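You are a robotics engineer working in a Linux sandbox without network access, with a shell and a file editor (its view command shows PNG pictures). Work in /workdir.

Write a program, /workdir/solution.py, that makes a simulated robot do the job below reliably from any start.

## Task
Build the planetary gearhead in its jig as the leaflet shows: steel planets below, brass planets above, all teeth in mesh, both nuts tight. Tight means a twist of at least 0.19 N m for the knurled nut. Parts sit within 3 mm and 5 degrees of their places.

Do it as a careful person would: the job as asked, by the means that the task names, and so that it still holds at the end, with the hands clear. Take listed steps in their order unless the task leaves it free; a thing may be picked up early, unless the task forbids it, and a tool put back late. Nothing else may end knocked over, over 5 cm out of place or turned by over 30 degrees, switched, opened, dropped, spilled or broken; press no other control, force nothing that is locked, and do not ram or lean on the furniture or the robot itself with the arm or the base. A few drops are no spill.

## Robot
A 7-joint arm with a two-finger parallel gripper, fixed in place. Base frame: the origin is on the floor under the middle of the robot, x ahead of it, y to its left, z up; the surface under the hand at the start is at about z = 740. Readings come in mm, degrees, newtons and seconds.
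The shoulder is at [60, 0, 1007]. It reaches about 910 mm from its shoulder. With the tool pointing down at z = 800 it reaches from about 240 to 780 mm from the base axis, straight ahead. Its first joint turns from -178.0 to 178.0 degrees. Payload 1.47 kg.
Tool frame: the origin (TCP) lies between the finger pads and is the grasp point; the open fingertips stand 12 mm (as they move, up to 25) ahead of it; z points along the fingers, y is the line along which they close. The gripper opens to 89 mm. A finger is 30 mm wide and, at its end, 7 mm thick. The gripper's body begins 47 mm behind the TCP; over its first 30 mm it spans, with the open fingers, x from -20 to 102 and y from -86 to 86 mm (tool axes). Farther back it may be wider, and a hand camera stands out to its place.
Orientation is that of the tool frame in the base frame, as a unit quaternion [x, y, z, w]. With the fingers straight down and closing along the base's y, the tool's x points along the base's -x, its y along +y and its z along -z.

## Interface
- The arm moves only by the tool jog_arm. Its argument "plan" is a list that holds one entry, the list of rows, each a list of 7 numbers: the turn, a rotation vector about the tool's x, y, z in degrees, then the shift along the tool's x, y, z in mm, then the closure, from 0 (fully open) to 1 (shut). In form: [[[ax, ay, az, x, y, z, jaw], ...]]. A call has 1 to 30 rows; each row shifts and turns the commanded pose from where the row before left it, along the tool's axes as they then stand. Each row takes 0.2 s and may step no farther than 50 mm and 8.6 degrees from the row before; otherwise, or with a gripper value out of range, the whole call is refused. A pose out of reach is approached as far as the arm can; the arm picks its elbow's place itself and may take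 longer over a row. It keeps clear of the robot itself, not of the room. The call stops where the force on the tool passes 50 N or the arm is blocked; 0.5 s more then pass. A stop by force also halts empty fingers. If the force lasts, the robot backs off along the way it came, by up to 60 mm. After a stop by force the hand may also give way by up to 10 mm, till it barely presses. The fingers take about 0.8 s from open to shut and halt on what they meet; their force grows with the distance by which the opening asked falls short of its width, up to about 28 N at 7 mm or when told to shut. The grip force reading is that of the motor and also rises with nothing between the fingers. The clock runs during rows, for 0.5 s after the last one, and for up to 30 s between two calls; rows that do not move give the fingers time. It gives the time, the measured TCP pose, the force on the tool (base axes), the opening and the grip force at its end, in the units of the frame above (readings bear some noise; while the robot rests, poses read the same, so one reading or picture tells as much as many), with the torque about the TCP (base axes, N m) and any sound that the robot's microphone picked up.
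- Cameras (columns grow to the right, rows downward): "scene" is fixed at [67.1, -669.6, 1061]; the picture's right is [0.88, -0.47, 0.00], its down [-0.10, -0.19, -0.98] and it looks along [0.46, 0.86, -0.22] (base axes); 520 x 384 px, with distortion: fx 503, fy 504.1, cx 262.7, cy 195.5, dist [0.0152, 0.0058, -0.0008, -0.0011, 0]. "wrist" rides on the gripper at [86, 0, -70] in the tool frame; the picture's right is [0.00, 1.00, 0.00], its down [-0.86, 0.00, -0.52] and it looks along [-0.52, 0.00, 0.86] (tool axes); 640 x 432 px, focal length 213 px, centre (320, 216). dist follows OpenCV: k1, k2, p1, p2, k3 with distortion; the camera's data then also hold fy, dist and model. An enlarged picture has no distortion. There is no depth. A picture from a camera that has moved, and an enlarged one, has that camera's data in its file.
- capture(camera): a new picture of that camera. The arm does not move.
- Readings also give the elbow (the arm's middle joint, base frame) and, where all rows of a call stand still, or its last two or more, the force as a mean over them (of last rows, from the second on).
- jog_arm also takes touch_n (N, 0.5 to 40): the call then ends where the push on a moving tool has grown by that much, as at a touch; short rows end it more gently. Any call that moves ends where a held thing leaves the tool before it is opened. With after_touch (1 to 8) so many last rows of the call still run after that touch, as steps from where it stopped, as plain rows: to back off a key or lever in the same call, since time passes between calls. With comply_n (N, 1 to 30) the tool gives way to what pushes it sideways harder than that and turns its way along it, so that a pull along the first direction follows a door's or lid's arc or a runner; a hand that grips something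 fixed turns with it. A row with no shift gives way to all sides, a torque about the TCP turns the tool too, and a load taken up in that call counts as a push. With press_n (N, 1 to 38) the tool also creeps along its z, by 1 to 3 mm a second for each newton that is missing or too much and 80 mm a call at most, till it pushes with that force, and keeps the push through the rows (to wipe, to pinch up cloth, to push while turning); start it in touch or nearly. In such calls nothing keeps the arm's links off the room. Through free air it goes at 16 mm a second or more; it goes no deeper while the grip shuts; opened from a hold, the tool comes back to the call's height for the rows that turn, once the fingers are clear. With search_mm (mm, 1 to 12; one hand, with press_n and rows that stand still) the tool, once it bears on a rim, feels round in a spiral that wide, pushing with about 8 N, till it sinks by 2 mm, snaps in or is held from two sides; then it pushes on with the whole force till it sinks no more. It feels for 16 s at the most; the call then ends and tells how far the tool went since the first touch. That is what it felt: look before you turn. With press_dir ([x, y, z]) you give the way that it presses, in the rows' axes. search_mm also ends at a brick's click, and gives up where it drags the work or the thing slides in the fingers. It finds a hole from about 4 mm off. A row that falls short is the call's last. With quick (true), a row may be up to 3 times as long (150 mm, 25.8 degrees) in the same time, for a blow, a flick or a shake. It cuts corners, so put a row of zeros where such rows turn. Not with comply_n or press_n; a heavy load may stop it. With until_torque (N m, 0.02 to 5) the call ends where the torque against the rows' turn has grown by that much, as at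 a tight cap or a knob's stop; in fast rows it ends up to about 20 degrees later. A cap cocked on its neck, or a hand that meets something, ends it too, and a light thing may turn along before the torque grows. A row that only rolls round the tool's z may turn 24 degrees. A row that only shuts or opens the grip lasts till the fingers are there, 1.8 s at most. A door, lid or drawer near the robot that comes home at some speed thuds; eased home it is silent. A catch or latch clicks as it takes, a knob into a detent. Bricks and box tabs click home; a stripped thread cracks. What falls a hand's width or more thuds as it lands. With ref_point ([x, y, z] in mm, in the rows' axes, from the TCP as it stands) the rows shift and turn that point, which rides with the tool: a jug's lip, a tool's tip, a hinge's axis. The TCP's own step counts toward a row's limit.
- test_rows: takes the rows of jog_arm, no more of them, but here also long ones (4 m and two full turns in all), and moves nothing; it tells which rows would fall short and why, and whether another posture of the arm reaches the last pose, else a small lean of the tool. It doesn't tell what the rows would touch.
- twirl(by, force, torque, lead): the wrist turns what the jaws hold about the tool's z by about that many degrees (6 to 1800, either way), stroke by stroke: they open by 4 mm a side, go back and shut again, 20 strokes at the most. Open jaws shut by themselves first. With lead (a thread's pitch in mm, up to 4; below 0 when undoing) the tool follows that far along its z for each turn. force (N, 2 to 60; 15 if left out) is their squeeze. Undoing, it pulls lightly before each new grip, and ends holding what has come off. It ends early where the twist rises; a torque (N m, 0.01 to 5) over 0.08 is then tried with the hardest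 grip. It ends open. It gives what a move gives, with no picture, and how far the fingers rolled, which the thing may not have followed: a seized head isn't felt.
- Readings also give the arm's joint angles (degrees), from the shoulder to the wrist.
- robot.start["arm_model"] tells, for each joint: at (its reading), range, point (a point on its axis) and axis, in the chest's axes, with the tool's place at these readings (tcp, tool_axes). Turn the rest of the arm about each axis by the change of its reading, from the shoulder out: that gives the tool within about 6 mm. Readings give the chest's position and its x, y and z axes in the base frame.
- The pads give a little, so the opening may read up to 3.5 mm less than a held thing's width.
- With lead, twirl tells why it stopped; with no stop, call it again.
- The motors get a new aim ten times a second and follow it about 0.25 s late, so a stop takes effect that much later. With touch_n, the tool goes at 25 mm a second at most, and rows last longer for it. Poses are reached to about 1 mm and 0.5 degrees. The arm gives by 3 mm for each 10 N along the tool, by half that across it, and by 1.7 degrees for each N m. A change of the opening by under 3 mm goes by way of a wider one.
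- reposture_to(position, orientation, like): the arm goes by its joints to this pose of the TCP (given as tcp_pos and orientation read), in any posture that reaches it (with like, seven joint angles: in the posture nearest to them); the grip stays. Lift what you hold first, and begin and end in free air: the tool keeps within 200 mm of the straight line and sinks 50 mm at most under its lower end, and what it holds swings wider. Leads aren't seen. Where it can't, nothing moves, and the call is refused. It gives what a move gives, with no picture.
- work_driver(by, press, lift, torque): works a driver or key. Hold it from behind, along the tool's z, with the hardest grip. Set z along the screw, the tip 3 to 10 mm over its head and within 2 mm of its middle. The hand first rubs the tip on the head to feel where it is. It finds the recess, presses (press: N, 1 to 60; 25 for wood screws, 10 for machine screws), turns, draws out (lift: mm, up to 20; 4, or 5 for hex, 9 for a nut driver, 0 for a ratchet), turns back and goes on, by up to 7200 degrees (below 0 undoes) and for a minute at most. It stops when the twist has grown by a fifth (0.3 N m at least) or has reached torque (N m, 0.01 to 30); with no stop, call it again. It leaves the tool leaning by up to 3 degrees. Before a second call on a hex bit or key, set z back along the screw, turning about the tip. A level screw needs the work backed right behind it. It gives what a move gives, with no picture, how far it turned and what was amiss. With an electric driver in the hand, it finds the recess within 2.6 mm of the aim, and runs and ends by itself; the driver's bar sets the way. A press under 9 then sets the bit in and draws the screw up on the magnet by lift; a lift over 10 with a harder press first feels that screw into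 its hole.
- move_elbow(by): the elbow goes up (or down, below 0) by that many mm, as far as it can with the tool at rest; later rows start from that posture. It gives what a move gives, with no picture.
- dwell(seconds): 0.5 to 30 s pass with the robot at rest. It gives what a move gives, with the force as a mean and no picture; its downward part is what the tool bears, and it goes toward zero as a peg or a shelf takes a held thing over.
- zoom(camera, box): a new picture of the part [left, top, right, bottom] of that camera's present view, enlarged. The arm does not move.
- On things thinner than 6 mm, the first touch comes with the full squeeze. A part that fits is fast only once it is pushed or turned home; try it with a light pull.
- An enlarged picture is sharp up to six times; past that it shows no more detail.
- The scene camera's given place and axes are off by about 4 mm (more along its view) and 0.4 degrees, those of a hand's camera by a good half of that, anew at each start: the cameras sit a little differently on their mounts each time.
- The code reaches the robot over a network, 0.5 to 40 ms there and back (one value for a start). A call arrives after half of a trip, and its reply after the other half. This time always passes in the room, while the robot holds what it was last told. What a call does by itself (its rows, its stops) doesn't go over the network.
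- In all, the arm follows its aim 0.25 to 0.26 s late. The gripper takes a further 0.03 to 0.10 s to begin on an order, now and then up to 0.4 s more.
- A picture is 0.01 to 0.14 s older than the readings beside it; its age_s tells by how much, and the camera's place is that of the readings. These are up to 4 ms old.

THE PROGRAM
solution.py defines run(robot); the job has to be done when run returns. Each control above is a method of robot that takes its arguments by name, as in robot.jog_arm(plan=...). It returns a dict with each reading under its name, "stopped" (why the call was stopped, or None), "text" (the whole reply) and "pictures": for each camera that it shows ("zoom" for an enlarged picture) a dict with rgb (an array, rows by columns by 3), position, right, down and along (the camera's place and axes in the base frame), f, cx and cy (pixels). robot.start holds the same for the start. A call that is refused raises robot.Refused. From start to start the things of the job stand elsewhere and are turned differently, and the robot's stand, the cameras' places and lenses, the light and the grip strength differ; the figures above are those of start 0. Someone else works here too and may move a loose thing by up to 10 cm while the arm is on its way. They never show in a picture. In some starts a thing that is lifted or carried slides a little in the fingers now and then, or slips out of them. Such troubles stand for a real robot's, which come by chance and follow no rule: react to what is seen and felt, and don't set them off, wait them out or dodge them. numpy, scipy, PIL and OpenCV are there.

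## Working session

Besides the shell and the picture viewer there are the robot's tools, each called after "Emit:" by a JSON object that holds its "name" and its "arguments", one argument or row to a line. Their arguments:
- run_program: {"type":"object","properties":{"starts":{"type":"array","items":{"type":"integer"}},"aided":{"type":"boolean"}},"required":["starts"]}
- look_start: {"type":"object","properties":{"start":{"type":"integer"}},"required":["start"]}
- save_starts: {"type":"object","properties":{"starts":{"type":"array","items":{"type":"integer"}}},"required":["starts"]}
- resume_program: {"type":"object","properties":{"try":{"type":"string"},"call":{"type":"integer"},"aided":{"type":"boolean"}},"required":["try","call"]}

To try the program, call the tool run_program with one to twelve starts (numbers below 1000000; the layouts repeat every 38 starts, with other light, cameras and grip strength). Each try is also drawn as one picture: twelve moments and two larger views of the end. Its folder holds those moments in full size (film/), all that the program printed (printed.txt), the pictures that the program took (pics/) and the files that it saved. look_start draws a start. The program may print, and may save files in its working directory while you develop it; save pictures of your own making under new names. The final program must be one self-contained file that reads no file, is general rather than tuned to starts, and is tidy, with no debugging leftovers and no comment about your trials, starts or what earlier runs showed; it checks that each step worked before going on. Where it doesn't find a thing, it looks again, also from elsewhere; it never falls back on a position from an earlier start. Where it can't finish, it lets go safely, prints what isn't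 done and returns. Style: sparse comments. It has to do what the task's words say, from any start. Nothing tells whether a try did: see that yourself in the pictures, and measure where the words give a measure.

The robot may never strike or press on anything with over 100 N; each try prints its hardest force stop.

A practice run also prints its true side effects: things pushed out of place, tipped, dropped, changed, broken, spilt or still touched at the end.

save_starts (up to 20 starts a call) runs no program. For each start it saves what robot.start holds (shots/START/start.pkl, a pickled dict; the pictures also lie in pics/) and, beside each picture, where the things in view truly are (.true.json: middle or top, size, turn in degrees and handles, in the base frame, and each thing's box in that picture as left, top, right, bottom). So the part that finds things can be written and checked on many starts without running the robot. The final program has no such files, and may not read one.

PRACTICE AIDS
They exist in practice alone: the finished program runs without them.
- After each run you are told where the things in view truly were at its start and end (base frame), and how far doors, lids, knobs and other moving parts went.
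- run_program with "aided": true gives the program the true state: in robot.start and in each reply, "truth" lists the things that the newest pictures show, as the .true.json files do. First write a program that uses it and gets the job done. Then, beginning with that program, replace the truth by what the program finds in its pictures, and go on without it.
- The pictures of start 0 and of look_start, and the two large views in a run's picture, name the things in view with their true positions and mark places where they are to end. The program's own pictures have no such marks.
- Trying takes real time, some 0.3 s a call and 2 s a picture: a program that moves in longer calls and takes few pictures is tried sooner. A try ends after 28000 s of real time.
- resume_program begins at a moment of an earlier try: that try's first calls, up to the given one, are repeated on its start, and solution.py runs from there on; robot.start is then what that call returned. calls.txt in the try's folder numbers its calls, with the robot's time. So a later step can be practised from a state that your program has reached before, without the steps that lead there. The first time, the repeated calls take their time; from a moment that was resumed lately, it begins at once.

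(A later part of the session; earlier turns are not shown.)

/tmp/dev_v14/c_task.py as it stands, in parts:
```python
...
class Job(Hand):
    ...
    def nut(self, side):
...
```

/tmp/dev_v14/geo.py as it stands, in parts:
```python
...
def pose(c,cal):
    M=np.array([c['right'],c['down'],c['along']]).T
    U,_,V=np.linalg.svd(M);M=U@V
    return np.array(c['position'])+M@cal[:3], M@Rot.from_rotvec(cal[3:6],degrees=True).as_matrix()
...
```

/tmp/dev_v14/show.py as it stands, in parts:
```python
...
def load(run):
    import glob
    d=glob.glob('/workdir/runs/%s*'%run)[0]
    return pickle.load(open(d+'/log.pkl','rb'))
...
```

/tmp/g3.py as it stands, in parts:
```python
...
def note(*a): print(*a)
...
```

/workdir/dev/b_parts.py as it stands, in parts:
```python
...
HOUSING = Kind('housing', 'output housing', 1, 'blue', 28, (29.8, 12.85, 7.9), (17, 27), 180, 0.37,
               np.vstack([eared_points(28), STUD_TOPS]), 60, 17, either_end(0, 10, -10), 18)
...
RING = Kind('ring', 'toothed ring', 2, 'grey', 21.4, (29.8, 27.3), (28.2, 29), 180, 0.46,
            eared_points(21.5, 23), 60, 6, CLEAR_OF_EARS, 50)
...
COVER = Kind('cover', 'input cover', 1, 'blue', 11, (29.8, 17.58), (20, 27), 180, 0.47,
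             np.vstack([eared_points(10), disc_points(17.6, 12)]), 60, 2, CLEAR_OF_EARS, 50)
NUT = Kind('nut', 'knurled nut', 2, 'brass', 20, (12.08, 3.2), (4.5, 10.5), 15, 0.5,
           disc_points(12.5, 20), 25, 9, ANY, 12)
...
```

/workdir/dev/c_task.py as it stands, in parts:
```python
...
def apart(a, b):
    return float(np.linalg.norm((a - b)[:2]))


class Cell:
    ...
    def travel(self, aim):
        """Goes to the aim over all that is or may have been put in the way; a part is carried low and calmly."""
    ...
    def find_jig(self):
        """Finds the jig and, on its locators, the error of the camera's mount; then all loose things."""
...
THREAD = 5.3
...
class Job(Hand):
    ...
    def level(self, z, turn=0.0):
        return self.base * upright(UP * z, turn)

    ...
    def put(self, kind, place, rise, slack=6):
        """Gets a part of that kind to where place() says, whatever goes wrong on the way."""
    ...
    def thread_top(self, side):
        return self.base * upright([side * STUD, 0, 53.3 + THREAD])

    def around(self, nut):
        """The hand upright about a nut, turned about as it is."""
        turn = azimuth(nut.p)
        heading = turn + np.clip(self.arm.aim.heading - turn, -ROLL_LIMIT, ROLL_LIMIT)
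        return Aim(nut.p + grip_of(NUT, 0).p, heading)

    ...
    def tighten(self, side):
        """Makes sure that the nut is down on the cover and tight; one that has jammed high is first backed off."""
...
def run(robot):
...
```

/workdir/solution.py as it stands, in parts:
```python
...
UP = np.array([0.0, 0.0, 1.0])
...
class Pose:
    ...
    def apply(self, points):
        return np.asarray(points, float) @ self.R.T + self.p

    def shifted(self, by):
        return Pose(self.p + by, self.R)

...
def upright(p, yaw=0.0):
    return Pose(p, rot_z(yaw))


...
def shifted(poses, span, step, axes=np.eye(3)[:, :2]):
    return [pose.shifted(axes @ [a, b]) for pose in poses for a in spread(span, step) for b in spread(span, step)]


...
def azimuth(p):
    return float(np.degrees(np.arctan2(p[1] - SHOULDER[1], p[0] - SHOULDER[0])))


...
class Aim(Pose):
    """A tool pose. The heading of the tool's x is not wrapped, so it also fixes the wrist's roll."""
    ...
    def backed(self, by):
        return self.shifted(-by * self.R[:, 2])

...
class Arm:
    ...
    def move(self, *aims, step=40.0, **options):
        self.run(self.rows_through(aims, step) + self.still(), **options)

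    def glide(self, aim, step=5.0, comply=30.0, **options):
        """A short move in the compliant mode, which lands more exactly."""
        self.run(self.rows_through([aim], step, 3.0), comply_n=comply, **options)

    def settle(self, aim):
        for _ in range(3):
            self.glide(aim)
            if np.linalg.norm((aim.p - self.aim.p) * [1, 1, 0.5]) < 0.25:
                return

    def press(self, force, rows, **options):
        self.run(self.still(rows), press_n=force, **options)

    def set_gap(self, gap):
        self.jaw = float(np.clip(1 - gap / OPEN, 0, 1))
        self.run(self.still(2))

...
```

View /workdir/runs/021_start22/film.png

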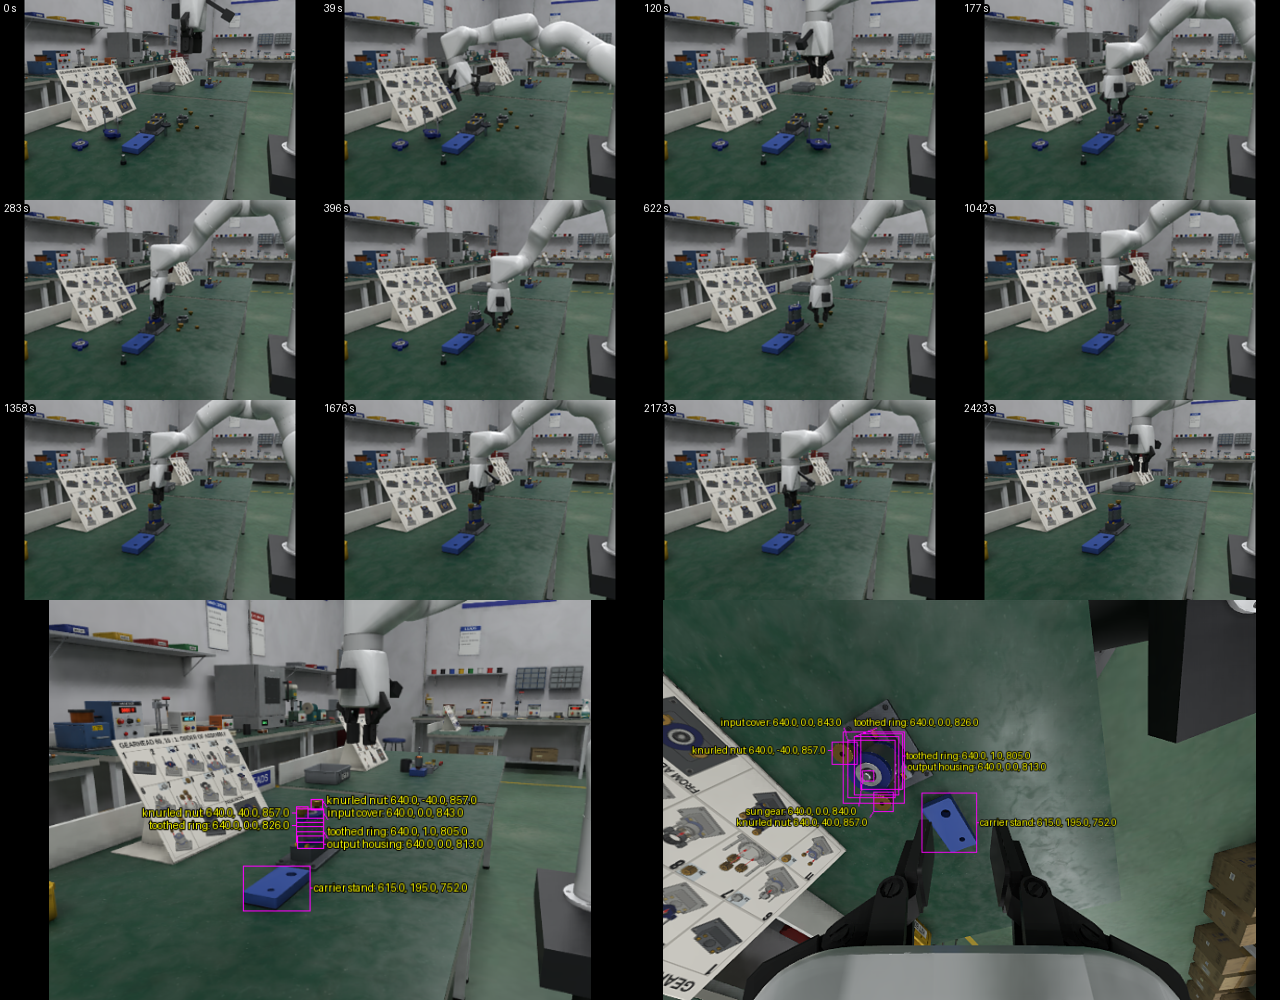

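```bash
cd /workdir && cat dev/t7.py; cat dev/t6.py; cat dev/build.sh; cat /tmp/d.py; grep -av '^\s*$' runs/020_start13/printed.txt | tail -45 | cut -c1-260
```

```text
_Job2 = Job


class Job(_Job2):
    def yaws(self, tag):
        seen = self.robot.capture(camera='scene')['truth']
        note('NUTS', tag, [(t['yaw'], t['centre'][1:]) for t in seen if 'nut' in t['name']])

    def twirl(self, *a):
        out = super().twirl(*a)
        self.yaws('twirl %s' % (a,))
        return out

    def wring(self):
        out = super().wring()
        self.yaws('wring %s' % out)
        return out

    def nut_yaw(self, place):
        seen = [t for t in self.robot.capture(camera='scene')['truth'] if 'nut' in t['name']]
        return min(seen, key=lambda t: apart(np.array(t['centre']), place.p))['yaw']

    def regrip(self, nut, turn):
        arm = self.arm
        arm.set_gap(NUT.width + 10)
        start = Aim(self.around(nut).p, azimuth(nut.p) + turn)
        arm.move(start)
        arm.settle(start)
        arm.set_gap(0)

    def build(self):
        super().build()
        seen = self.robot.capture(camera='scene')['truth']
        note('END', [(t['name'][:3], t['centre'][2]) for t in seen])
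        arm, place = self.arm, self.thread_top(-1).shifted(-UP * THREAD)
        arm.glide(self.around(place), touch_n=5)
        self.regrip(place, 0)
        start = self.nut_yaw(place)
        for i in range(12):
            arm.read(self.robot.twirl(by=-40, force=60, torque=0.6))
            arm.jaw = 1.0 if arm.gap < NUT.width + 3 else 1 - arm.gap / OPEN
            self.yaws('twirl back')
            if abs(wrap(self.nut_yaw(place) - start)) > 60:
                break
        for i, torque in enumerate((0.06, 0.06, 0.06, 0.09, 0.12, 0.15, 0.18, 0.21, 0.24)):
            self.regrip(place, 40 - 4 * i)
            arm.run([[0, 0, 1.5, 0, 0, 0, arm.jaw]] * 30, until_torque=torque)
            self.yaws('do %.2f %s %s %s' % (torque, arm.stopped[:17], arm.pose.heading - azimuth(place.p) - 40 + 4 * i, arm.reply['moment']))
        arm.set_gap(NUT.width + 12)
        arm.glide(arm.aim.backed(20), step=7)
        print('\n' * 2000)


NAMES = {'output housing': HOUSING, 'output carrier': OUTPUT, 'middle carrier': MIDDLE, 'sun gear': SUN,
         'steel planet gear': STEEL, 'brass planet gear': BRASS, 'toothed ring': RING, 'input cover': COVER, 'knurled nut': NUT}
_Job = Job


class Job(_Job):
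    def find_jig(self):
        super().find_jig()
        here = ([p.pose.p[:2] for p in self.loose if p.kind is HOUSING] + [np.zeros(2)])[0]
        key = min(DROPS, key=lambda k: apart(np.array(k), here))
        self.drops = dict(DROPS[key]) if apart(np.array(key), here) < 8 else {}
        self.rng = np.random.default_rng(int(self.jig.p[0]))
        note('DROPS', {k.name: v for k, v in self.drops.items()})

    def truth(self, kind, tag):
        seen = self.robot.capture(camera='scene')['truth']
        note('TRUTH', tag, kind.name, [(t['centre'], t['tilt']) for t in seen if NAMES.get(t['name']) is kind])

    def set_down(self):
        kind = self.part.kind
        super().set_down()
        self.truth(kind, 'set down')

    def insert(self, target, rise):
        arm, kind = self.arm, self.part.kind
        mode = self.drops[kind].pop(0) if self.drops.get(kind) else None
        if mode:
            if mode == 'jig':
                aim = self.tool_for(target.shifted(polar(self.rng.uniform(10, 55), self.rng.uniform(0, 360))))
                aim = aim.at_height(self.safe_height(aim))
            else:
                site = self.free_spots(self.part)[0]
                aim = Aim.pitched(site, azimuth(site) + 90 * np.sign(arm.aim.heading - azimuth(site)), mode)
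                aim = aim.at_height(self.safe_height(aim) + 35)
            self.travel(aim)
            arm.set_gap(arm.gap + 15)
            arm.run(arm.still(3))
            arm.set_gap(0)
            self.truth(kind, 'dropped')
            self.check_grip()
        super().insert(target, rise)


#!/bin/bash
# usage: build.sh taskfile [run_dir call]
cd /workdir
{ cat dev/a_vision.py dev/b_arm.py dev/b_parts.py dev/b_find.py ${1:-dev/c_task.py}; if [ -n "$2" ]; then echo "REPLAY = ('$(ls -d /workdir/runs/$2*)/log.pkl', $3)"; else echo "REPLAY = None"; fi; cat dev/z_log.py; } > solution.py
python3 -m py_compile solution.py
J = 'jig'
DROPS = {(316, 72): {}, (646, 222): {COVER: [55], MIDDLE: [50]}, (732, 298): {HOUSING: [50]}, (417, 40): {RING: [J, 0, J], OUTPUT: [45]}}
[607] NUTS wring True [(85.0, [10.0, 857.0]), (98.0, [90.0, 857.0])]
[613] inspect nut [-0.4  0.4 -5.3] yaw 13.0 tilt 0.0 fit 0.0
[617] inspect nut [-0.65  0.38 -5.32] yaw -11.12 tilt 0.43 fit 0.83
[622] twirl [ -0.22 -39.91  86.81] 38.2 ['fingers rolled: 600.0', 'strokes: 5']
[623] NUTS twirl (600, 60, 0.38) [(83.0, [10.0, 857.0]), (98.0, [90.0, 857.0])]
[624] twirl [ -0.62 -39.41  87.41] 38.2 ['fingers rolled: 588.0', 'strokes: 8']
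[625] NUTS twirl (900, 60, 0.22799999999999998) [(80.0, [10.0, 857.0]), (98.0, [90.0, 857.0])]
[626] NUTS wring False [(80.0, [10.0, 857.0]), (98.0, [90.0, 857.0])]
[632] inspect nut [-0.65 -0.16 -5.71] yaw -13.53 tilt 0.26 fit 1.11
[636] twirl [ -0.92 -39.91  86.81] 37.9 ['fingers rolled: 600.0', 'strokes: 4']
[637] NUTS twirl (600, 60, 0.38) [(78.0, [10.0, 857.0]), (99.0, [90.0, 857.0])]
[638] twirl [  0.48 -39.61  86.21] 37.9 ['fingers rolled: 730.0', 'strokes: 5']
[639] NUTS twirl (900, 60, 0.22799999999999998) [(75.0, [10.0, 857.0]), (99.0, [90.0, 857.0])]
[640] NUTS wring False [(75.0, [10.0, 857.0]), (99.0, [90.0, 857.0])]
[646] inspect nut [-0.4 -0.4 -5.3] yaw -1.0 tilt 0.0 fit 0.0
[650] inspect nut [-0.51 -0.44 -5.28] yaw -6.27 tilt 0.15 fit 0.83
[654] twirl [ -0.43 -41.02  87.41] 37.3 ['fingers rolled: 600.0', 'strokes: 5']
[655] NUTS twirl (600, 60, 0.38) [(74.0, [9.0, 857.0]), (99.0, [89.0, 857.0])]
[656] twirl [ -0.23 -40.52  87.61] 37.9 ['fingers rolled: 445.0', 'strokes: 6', 'stopped: the twist at the wrist rose to the torque asked for']
[657] NUTS twirl (900, 60, 0.22799999999999998) [(73.0, [10.0, 857.0]), (99.0, [90.0, 857.0])]
[658] NUTS wring True [(73.0, [10.0, 857.0]), (99.0, [90.0, 857.0])]
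Both nuts are tight.
[661] END [('out', 813.0), ('out', 782.0), ('mid', 819.0), ('sun', 840.0), ('ste', 808.0), ('ste', 809.0), ('ste', 808.0), ('too', 805.0), ('bra', 829.0), ('bra', 829.0), ('bra', 829.0), ('too', 826.0), ('inp', 843.0), ('knu', 857.0), ('knu', 857.0), ('car', 7
[669] NUTS twirl back [(74.0, [10.0, 857.0]), (100.0, [90.0, 857.0])]
[672] NUTS twirl back [(75.0, [10.0, 857.0]), (100.0, [90.0, 857.0])]
[675] NUTS twirl back [(75.0, [10.0, 857.0]), (100.0, [90.0, 857.0])]
[678] NUTS twirl back [(75.0, [10.0, 857.0]), (100.0, [90.0, 857.0])]
[681] NUTS twirl back [(76.0, [9.0, 857.0]), (100.0, [89.0, 857.0])]
[684] NUTS twirl back [(76.0, [10.0, 857.0]), (100.0, [89.0, 857.0])]
[687] NUTS twirl back [(77.0, [10.0, 857.0]), (100.0, [90.0, 857.0])]
[690] NUTS twirl back [(77.0, [10.0, 857.0]), (99.0, [90.0, 857.0])]
[693] NUTS twirl back [(77.0, [10.0, 857.0]), (100.0, [90.0, 857.0])]
[696] NUTS twirl back [(78.0, [10.0, 857.0]), (100.0, [90.0, 857.0])]
[699] NUTS twirl back [(78.0, [10.0, 857.0]), (100.0, [90.0, 857.0])]
[702] NUTS twirl back [(79.0, [9.0, 857.0]), (100.0, [89.0, 857.0])]
[709] NUTS do 0.06 stopped in row 3: -0.9782383243016639 [0.03, 0.03, -0.08] [(78.0, [10.0, 857.0]), (99.0, [90.0, 857.0])]
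[717] NUTS do 0.06 stopped in row 2: -0.3474755696041072 [-0.01, -0.03, -0.11] [(78.0, [10.0, 857.0]), (99.0, [90.0, 857.0])]
[723] NUTS do 0.06 stopped in row 2: -0.33367977826840445 [0.01, 0.0, -0.1] [(78.0, [10.0, 857.0]), (99.0, [90.0, 857.0])]
[729] NUTS do 0.09 stopped in row 2: -0.9477679160821104 [0.01, 0.0, -0.17] [(78.0, [10.0, 857.0]), (99.0, [90.0, 857.0])]
[735] NUTS do 0.12 stopped in row 2: -0.728417881659162 [-0.03, 0.01, -0.1] [(78.0, [10.0, 857.0]), (99.0, [90.0, 857.0])]
[741] NUTS do 0.15 stopped in row 6: -5.924817431416177 [0.01, 0.02, -0.17] [(78.0, [10.0, 857.0]), (99.0, [90.0, 857.0])]
[748] NUTS do 0.18 stopped in row 3: -2.265621525439343 [-0.02, 0.01, -0.1] [(78.0, [10.0, 857.0]), (99.0, [90.0, 857.0])]
[756] NUTS do 0.21 stopped in row 3: -1.505987568497531 [-0.04, -0.02, -0.13] [(78.0, [10.0, 857.0]), (99.0, [90.0, 857.0])]
[762] NUTS do 0.24  -44.601559327443994 [-0.05, -0.04, 0.12] [(76.0, [10.0, 857.0]), (99.0, [90.0, 857.0])]
real 3527 s, cpu 317
```

```bash
cd /workdir && cat > /tmp/gf.py <<'E'
import pickle,glob,numpy as np,os
for d in sorted(glob.glob('/workdir/runs/0[12]*')):
    if d<'/workdir/runs/017' or not os.path.exists(d+'/log.pkl'): continue
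    L,F=pickle.load(open(d+'/log.pkl','rb'))
    g=[r['gripper_force'] for m,a,r in L if not isinstance(r,str) and 22<r['finger_gap']<26 and r['gripper_force']>10]
    st=[(r['stopped'] or '-')[-22:] for m,a,r in L if m=='twirl' and not isinstance(r,str) and a['by']>0]
    print(d[-12:],np.round(np.median(g),1) if g else None,st)
    del L,F
E
OMP_NUM_THREADS=1 timeout 500 python3 /tmp/gf.py
```

```text
Traceback (most recent call last):
  File "/tmp/gf.py", line 5, in <module>
    g=[r['gripper_force'] for m,a,r in L if not isinstance(r,str) and 22<r['finger_gap']<26 and r['gripper_force']>10]
                                                                         ~^^^^^^^^^^^^^^
KeyError: 'finger_gap'
```

```bash
cd /workdir && cp solution.py /workdir/final_v1.py.txt && cat > dev/t8.py <<'E'


_Job2 = Job


class Job(_Job2):
    def measure_stage(self, *a):
        pass

    def yaws(self, tag):
        seen = self.robot.capture(camera='scene')['truth']
        note('NUTS', tag, [(t['yaw'], t['centre'][1:]) for t in seen if 'nut' in t['name']])

    def twirl(self, *a):
        out = super().twirl(*a)
        self.yaws('twirl %s' % (a,))
        return out

    def nut_yaw(self, place):
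        seen = [t for t in self.robot.capture(camera='scene')['truth'] if 'nut' in t['name']]
        return min(seen, key=lambda t: apart(np.array(t['centre']), place.p))['yaw']

    def regrip(self, nut, turn, dz=0.0):
        arm = self.arm
        arm.set_gap(NUT.width + 10)
        start = Aim(self.around(nut).p + UP * dz, azimuth(nut.p) + turn)
        arm.move(start)
        arm.settle(start)
        arm.set_gap(0)

    def stroke(self, place, torque, step=1.5, dz=0.0, rows=30, **more):
        arm = self.arm
        self.regrip(place, 40, dz)
        force = arm.reply['gripper_force']
        arm.run([[0, 0, step, 0, 0, 0, arm.jaw]] * rows, until_torque=torque, **more)
        self.yaws('do %.2f step %.1f dz %.0f %s rolled %.1f %s grip %s' % (torque, step, dz, arm.stopped[:17], arm.pose.heading - azimuth(place.p) - 40, arm.reply['moment'], force))
        return bool(arm.stopped)

    def screw(self, nut, calls):
        arm = self.arm
        arm.press(5, 6, comply_n=1)
        rolled = abs(self.twirl(1800))
        aim = self.around(nut.shifted(-UP * rolled / 360))
        arm.settle(aim)
        rolled += abs(self.twirl(1750 - rolled))
        place = nut.shifted(-UP * THREAD)
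        for _ in range(14):
            if self.stroke(place, 0.09, 2.0):
                break
        for torque in (0.09, 0.12, 0.15, 0.17, 0.19, 0.21, 0.23, 0.25):
            self.stroke(place, torque, 1.0)
        arm.set_gap(NUT.width + 10)
        return True

    def build(self):
        self.find_jig()
        housing = self.put(HOUSING, lambda: self.jig.shifted(UP * 26), 22)
        self.base = upright(housing.pose.apply(UP * 28), housing.pose.yaw)
        self.put(RING, lambda: self.level(0), 72)
        self.put(RING, lambda: self.level(21.5), 51)
        self.put(COVER, lambda: self.level(43), 29)
        arm = self.arm
        self.put(NUT, lambda: self.thread_top(1), 14, 0)
        note('tight', self.tighten(1))
        self.put(NUT, lambda: self.thread_top(-1), 14, 0)
        place = self.thread_top(-1).shifted(-UP * THREAD)
        self.travel(self.around(place).backed(25))
        arm.glide(self.around(place), touch_n=5)
        for dz in (0, -3, 3, 6):
            for step in (1.0, 4.0):
                self.stroke(place, 0.24, step, dz, int(min(30, 80 / step)))
        for torque in (0.17, 0.19, 0.2, 0.21, 0.22, 0.23):
            self.stroke(place, torque, 2.0)
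        self.regrip(place, 0)
        for torque in (0.19, 0.2, 0.21, 0.228):
            self.twirl(450, 60, torque)
        arm.set_gap(NUT.width + 12)
        arm.glide(arm.aim.backed(20), step=7)
E
cat dev/c_task.py dev/t8.py > /tmp/task.py; dev/build.sh /tmp/task.py; grep -n "def grip_of" -A22 dev/b_parts.py; grep -n "NUT = " dev/b_parts.py; sed -i "s/22<r\['finger_gap'\]/22<r.get('finger_gap',0)/" /tmp/gf.py; OMP_NUM_THREADS=1 timeout 500 python3 /tmp/gf.py
```

```text
167:def grip_of(kind, heading, offset=0.0, lean=0.0, at=None, width=None):
168-    """The tool's pose in the part's frame. lean tips the fingers toward the heading; at: where their tips go."""
169-    if at is None:
170-        at = UP * max(kind.tip, 1.5 + 15 * np.sin(np.radians(lean)))
171-    return Aim.pitched(at - polar(offset, heading), heading, lean).backed(tip_ahead(width or kind.width))
172-
173-
174-def upright_grips(part):
175-    """Grips on a standing part, with their width and a cost for leaning outward and for letting the part swing."""
176-    kind = part.kind
177-    holds = [(None, kind.width, kind.grips + either_end(45, -45) * (kind in (RING, COVER)))]
178-    holds += [(np.array([s * STUD, 0, 52.0]), 5, ANY) for s in (1, -1) if kind is HOUSING]
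179-    for (at, width, headings), lean in itertools.product(holds, range(0, 36, 4)):
180-        for heading in headings:
181-            outward = abs(wrap(part.pose.yaw + heading - azimuth(part.pose.p))) <= 65
182-            if not lean or (outward and (kind is not HOUSING or at is not None)):
183-                swing = 0 if at is None else 0.12 + 0.6 * abs(np.cos(np.radians(heading)))
184-                yield grip_of(kind, heading, 0, lean, at, width), width, 0.01 * lean + swing
185-
186-
187-def standing(kind, held):
188-    """The hand's pitch that stands a held part up best, the tilt left then, and how far it is below the tool."""
189-    wanted = np.degrees(np.arctan2(held.R[0, 2], -held.R[2, 2])) * (abs(held.R[1, 2]) < 0.8)
121:NUT = Kind('nut', 'knurled nut', 2, 'brass', 20, (12.08, 3.2), (4.5, 10.5), 15, 0.5,
/017_start16 27.9 ['-', '-', 'o the torque asked for', '-', '-', 'o the torque asked for']
/017_start19 26.9 ['-', '-', 'lip, at about 0.24 N m', '-', '-', '-', '-']
s/017_start3 24.9 ['-', '-', '-', 'o the torque asked for', '-', '-', 'lip, at about 0.25 N m']
s/017_start6 None []
/018_start10 None []
/018_start13 20.9 ['-', '-', 'lip, at about 0.22 N m', '-', '-', 'o the torque asked for']
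s/018_start5 27.9 ['-', '-', 'o the torque asked for', '-', '-', 'o the torque asked for']
s/018_start8 24.9 ['-', '-', 'lip, at about 0.24 N m', '-', '-', '-', '-', '-', 'lip, at about 0.26 N m']
s/019_start1 27.9 ['-', '-', 'o the torque asked for', '-', '-', '-', 'o the torque asked for', 'o the torque asked for', 'o the torque asked for']
/019_start10 27.9 ['-', '-', 'o the torque asked for', '-', '-', 'o the torque asked for', 'o the torque asked for', 'o the torque asked for']
/019_start11 27.9 ['-', '-', 'o the torque asked for', '-', '-', '-', '-', 'o the torque asked for', 'o the torque asked for']
/019_start18 None []
/020_start13 20.8 ['-', '-', 'lip, at about 0.24 N m', '-', '-', '-', '-', '-', 'o the torque asked for', '-', '-', '-', '-', '-', 'o the torque asked for']
/020_start18 28.0 ['-', '-', 'o the torque asked for', '-', '-', 'o the torque asked for', '-', 'o the torque asked for', '-', 'o the torque asked for']
s/020_start2 27.9 ['-', '-', 'o the torque asked for', '-', '-', 'lip, at about 0.24 N m', '-', 'o the torque asked for', '-', 'o the torque asked for']
s/020_start3 24.9 ['-', '-', 'lip, at about 0.25 N m', '-', '-', 'o the torque asked for', '-', 'o the torque asked for', '-', 'o the torque asked for']
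```

Emit:
{"name": "run_program", "arguments": {
  "starts": [22,13],
  "aided": true
}}

```text
start 22: the program ran to its end; ended at 1943 s after 608 calls; force stops 0; side effects: none; picture: runs/022_start22/film.png
truly, at the start (base frame, mm): output housing middle [759.0, 167.0, 788.0], turned 165.0 degrees; output carrier middle [561.0, 60.0, 772.0], turned -165.0 degrees; middle carrier middle [840.0, -1.0, 756.0], turned -3.0 degrees; sun gear middle [595.0, 335.0, 756.0], turned 16.0 degrees; steel planet gear middle [593.0, -233.0, 746.0], turned -146.0 degrees; steel planet gear middle [676.0, 95.0, 746.0], turned 129.0 degrees; steel planet gear middle [438.0, -299.0, 746.0], turned -50.0 degrees; toothed ring middle [689.0, -155.0, 751.0], turned 64.0 degrees; brass planet gear middle [531.0, -12.0, 746.0], turned 100.0 degrees; brass planet gear middle [463.0, -80.0, 746.0], turned 104.0 degrees; brass planet gear middle [609.0, -373.0, 746.0], turned 164.0 degrees; toothed ring middle [556.0, -150.0, 751.0], turned 83.0 degrees; input cover middle [822.0, 280.0, 746.0], turned -48.0 degrees; knurled nut middle [551.0, -280.0, 750.0], turned 114.0 degrees; knurled nut middle [535.0, -59.0, 750.0], turned 110.0 degrees; carrier stand middle [615.0, 195.0, 752.0], turned -90.0 degrees
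truly, at the end (base frame, mm): output housing middle [640.0, -1.0, 813.0], turned -91.0 degrees; output carrier middle [561.0, 60.0, 772.0], turned -165.0 degrees; middle carrier middle [840.0, -1.0, 756.0], turned -3.0 degrees; sun gear middle [595.0, 335.0, 756.0], turned 16.0 degrees; steel planet gear middle [593.0, -233.0, 746.0], turned -146.0 degrees; steel planet gear middle [676.0, 95.0, 746.0], turned 129.0 degrees; steel planet gear middle [438.0, -299.0, 746.0], turned -50.0 degrees; toothed ring middle [640.0, -1.0, 805.0], turned -91.0 degrees; brass planet gear middle [531.0, -12.0, 746.0], turned 100.0 degrees; brass planet gear middle [463.0, -80.0, 746.0], turned 104.0 degrees; brass planet gear middle [609.0, -373.0, 746.0], turned 164.0 degrees; toothed ring middle [640.0, -1.0, 826.0], turned 89.0 degrees; input cover middle [640.0, -1.0, 843.0], turned 89.0 degrees; knurled nut middle [640.0, -41.0, 857.0], turned 98.0 degrees; knurled nut middle [640.0, 39.0, 857.0], turned 120.0 degrees; carrier stand middle [615.0, 195.0, 752.0], turned -90.0 degrees
grip 21.7 [(116.0, [-39.0, 857.0]), (119.0, [41.0, 857.0])]
[522] NUTS do 0.24 step 1.0 dz -3  rolled -29.9 [-0.02, -0.04, 0.1] grip 22.3 [(114.0, [-40.0, 857.0]), (119.0, [40.0, 857.0])]
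[528] NUTS do 0.24 step 4.0 dz -3  rolled -80.2 [-0.05, -0.03, 0.18] grip 22.0 [(112.0, [-40.0, 857.0]), (119.0, [40.0, 857.0])]
[536] NUTS do 0.24 step 1.0 dz 3  rolled -29.7 [-0.03, 0.0, 0.18] grip 21.8 [(111.0, [-40.0, 857.0]), (119.0, [40.0, 857.0])]
[542] NUTS do 0.24 step 4.0 dz 3  rolled -79.8 [-0.02, 0.01, 0.17] grip 21.8 [(109.0, [-40.0, 857.0]), (119.0, [40.0, 857.0])]
[548] NUTS do 0.24 step 1.0 dz 6  rolled -29.7 [0.02, -0.01, 0.07] grip 21.8 [(108.0, [-40.0, 857.0]), (119.0, [40.0, 857.0])]
[554] NUTS do 0.24 step 4.0 dz 6  rolled -79.7 [-0.01, 0.04, 0.16] grip 21.8 [(107.0, [-40.0, 857.0]), (119.0, [40.0, 857.0])]
[560] NUTS do 0.17 step 2.0 dz 0 stopped in row 7: rolled -11.9 [-0.03, -0.02, -0.09] grip 22.0 [(107.0, [-40.0, 857.0]), (119.0, [40.0, 857.0])]
[566] NUTS do 0.19 step 2.0 dz 0 stopped in row 8: rolled -13.1 [0.0, 0.0, 0.03] grip 21.4 [(107.0, [-40.0, 857.0]), (119.0, [40.0, 857.0])]
[574] NUTS do 0.20 step 2.0 dz 0  rolled -59.8 [-0.01, -0.02, 0.12] grip 22.0 [(105.0, [-40.0, 857.0]), (119.0, [40.0, 857.0])]
[580] NUTS do 0.21 step 2.0 dz 0 stopped in row 9: rolled -16.9 [-0.01, 0.01, -0.11] grip 21.9 [(105.0, [-40.0, 857.0]), (119.0, [40.0, 857.0])]
[586] NUTS do 0.22 step 2.0 dz 0  rolled -59.6 [-0.02, -0.03, 0.14] grip 21.1 [(104.0, [-40.0, 857.0]), (119.0, [40.0, 857.0])]
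[592] NUTS do 0.23 step 2.0 dz 0  rolled -60.2 [-0.05, 0.02, 0.16] grip 21.8 [(103.0, [-40.0, 857.0]), (119.0, [40.0, 857.0])]
[598] twirl [ -0.72 -40.32  87.06] 38.0 ['fingers rolled: 430.0', 'strokes: 7', 'stopped: the twist at the wrist rose to the torque asked for']
[599] NUTS twirl (450, 60, 0.19) [(101.0, [-40.0, 857.0]), (120.0, [40.0, 857.0])]
[600] twirl [ -0.82 -41.22  86.96] 38.0 ['fingers rolled: 387.0', 'strokes: 5', 'stopped: the twist at the wrist rose to the torque asked for']
[601] NUTS twirl (450, 60, 0.2) [(100.0, [-40.0, 857.0]), (119.0, [40.0, 857.0])]
[602] twirl [ -0.72 -40.82  86.96] 38.0 ['fingers rolled: 47.0', 'strokes: 2', 'stopped: the twist at the wrist rose to the torque asked for']
[603] NUTS twirl (450, 60, 0.21) [(99.0, [-40.0, 857.0]), (120.0, [40.0, 857.0])]
[604] twirl [ -0.32 -40.52  86.96] 38.0 ['fingers rolled: 450.0', 'strokes: 3']
[605] NUTS twirl (450, 60, 0.228) [(98.0, [-41.0, 857.0]), (120.0, [39.0, 857.0])]
real 3502 s, cpu 85

start 13: the program ran to its end; ended at 1413 s after 541 calls; force stops 0; side effects: none; picture: runs/022_start13/film.png
truly, at the start (base frame, mm): output housing middle [732.0, 298.0, 788.0], turned -68.0 degrees; output carrier middle [651.0, 97.0, 772.0], turned -39.0 degrees; middle carrier middle [412.0, 169.0, 756.0], turned -76.0 degrees; sun gear middle [738.0, 108.0, 756.0], turned -63.0 degrees; steel planet gear middle [489.0, -209.0, 746.0], turned -28.0 degrees; steel planet gear middle [473.0, -294.0, 746.0], turned 141.0 degrees; steel planet gear middle [681.0, -226.0, 746.0], turned 107.0 degrees; toothed ring middle [695.0, -105.0, 751.0], turned -58.0 degrees; brass planet gear middle [594.0, 206.0, 746.0], turned 116.0 degrees; brass planet gear middle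 [524.0, -299.0, 746.0], turned 166.0 degrees; brass planet gear middle [640.0, -332.0, 746.0], turned 158.0 degrees; toothed ring middle [319.0, 17.0, 751.0], turned -163.0 degrees; input cover middle [453.0, 64.0, 746.0], turned 53.0 degrees; knurled nut middle [578.0, -167.0, 750.0], turned 139.0 degrees; knurled nut middle [546.0, -96.0, 750.0], turned 111.0 degrees
truly, at the end (base frame, mm): output housing middle [540.0, 50.0, 813.0], turned 89.0 degrees; output carrier middle [651.0, 97.0, 772.0], turned -39.0 degrees; middle carrier middle [412.0, 169.0, 756.0], turned -76.0 degrees; sun gear middle [738.0, 108.0, 756.0], turned -63.0 degrees; steel planet gear middle [489.0, -209.0, 746.0], turned -28.0 degrees; steel planet gear middle [473.0, -294.0, 746.0], turned 141.0 degrees; steel planet gear middle [681.0, -226.0, 746.0], turned 107.0 degrees; toothed ring middle [540.0, 50.0, 805.0], turned 89.0 degrees; brass planet gear middle [594.0, 206.0, 746.0], turned 116.0 degrees; brass planet gear middle [524.0, -299.0, 746.0], turned 166.0 degrees; brass planet gear middle [640.0, -332.0, 746.0], turned 158.0 degrees; toothed ring middle [540.0, 50.0, 826.0], turned -91.0 degrees; input cover middle [540.0, 50.0, 843.0], turned 89.0 degrees; knurled nut middle [540.0, 10.0, 857.0], turned 118.0 degrees; knurled nut middle [540.0, 90.0, 857.0], turned 87.0 degrees; carrier stand middle [515.0, 245.0, 752.0], turned -90.0 degrees
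dz 0  rolled -29.9 [0.01, 0.03, 0.1] grip 20.9 [(138.0, [10.0, 857.0]), (86.0, [90.0, 857.0])]
[442] NUTS do 0.24 step 4.0 dz 0  rolled -79.7 [0.05, -0.01, 0.13] grip 21.0 [(136.0, [10.0, 857.0]), (86.0, [90.0, 857.0])]
[449] NUTS do 0.24 step 1.0 dz -3  rolled -29.7 [-0.11, -0.09, 0.12] grip 21.0 [(134.0, [10.0, 857.0]), (86.0, [90.0, 857.0])]
[457] NUTS do 0.24 step 4.0 dz -3  rolled -79.6 [0.01, 0.03, 0.09] grip 21.1 [(133.0, [10.0, 857.0]), (86.0, [90.0, 857.0])]
[464] NUTS do 0.24 step 1.0 dz 3  rolled -29.6 [-0.02, -0.01, 0.11] grip 20.8 [(131.0, [10.0, 857.0]), (86.0, [90.0, 857.0])]
[471] NUTS do 0.24 step 4.0 dz 3  rolled -80.1 [-0.01, -0.05, 0.1] grip 20.9 [(130.0, [10.0, 857.0]), (86.0, [90.0, 857.0])]
[479] NUTS do 0.24 step 1.0 dz 6  rolled -29.8 [-0.02, -0.03, 0.14] grip 20.6 [(128.0, [10.0, 857.0]), (86.0, [90.0, 857.0])]
[485] NUTS do 0.24 step 4.0 dz 6  rolled -79.9 [-0.05, 0.04, 0.15] grip 20.6 [(127.0, [10.0, 857.0]), (86.0, [90.0, 857.0])]
[493] NUTS do 0.17 step 2.0 dz 0 stopped in row 2: rolled -1.2 [0.0, -0.01, -0.08] grip 21.1 [(128.0, [10.0, 857.0]), (87.0, [90.0, 857.0])]
[500] NUTS do 0.19 step 2.0 dz 0  rolled -59.7 [-0.05, -0.04, 0.18] grip 20.9 [(126.0, [11.0, 857.0]), (86.0, [91.0, 857.0])]
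[506] NUTS do 0.20 step 2.0 dz 0 stopped in row 3: rolled -1.2 [0.0, -0.03, -0.07] grip 21.1 [(127.0, [10.0, 857.0]), (87.0, [90.0, 857.0])]
[514] NUTS do 0.21 step 2.0 dz 0  rolled -59.7 [-0.03, 0.0, 0.14] grip 21.0 [(125.0, [11.0, 857.0]), (86.0, [91.0, 857.0])]
[520] NUTS do 0.22 step 2.0 dz 0 stopped in row 3: rolled -3.0 [0.03, -0.02, -0.05] grip 20.9 [(125.0, [10.0, 857.0]), (87.0, [90.0, 857.0])]
[526] NUTS do 0.23 step 2.0 dz 0  rolled -59.9 [-0.01, 0.05, 0.13] grip 20.6 [(124.0, [11.0, 857.0]), (87.0, [91.0, 857.0])]
[531] twirl [  0.44 -40.38  87.31] 37.9 ['fingers rolled: 24.0', 'strokes: 2', 'stopped: the twist at the wrist rose to the torque asked for']
[532] NUTS twirl (450, 60, 0.19) [(125.0, [10.0, 857.0]), (88.0, [90.0, 857.0])]
[533] twirl [  0.04 -40.18  87.61] 37.9 ['fingers rolled: 450.0', 'strokes: 6']
[534] NUTS twirl (450, 60, 0.2) [(121.0, [10.0, 857.0]), (87.0, [90.0, 857.0])]
[535] twirl [ -2.96 -39.88  87.71] 37.9 ['fingers rolled: 431.0', 'strokes: 6']
[536] NUTS twirl (450, 60, 0.21) [(119.0, [10.0, 857.0]), (87.0, [90.0, 857.0])]
[537] twirl [ -0.36 -40.98  88.01] 37.9 ['fingers rolled: 450.0', 'strokes: 5']
[538] NUTS twirl (450, 60, 0.228) [(118.0, [10.0, 857.0]), (87.0, [90.0, 857.0])]
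real 2601 s, cpu 81
```

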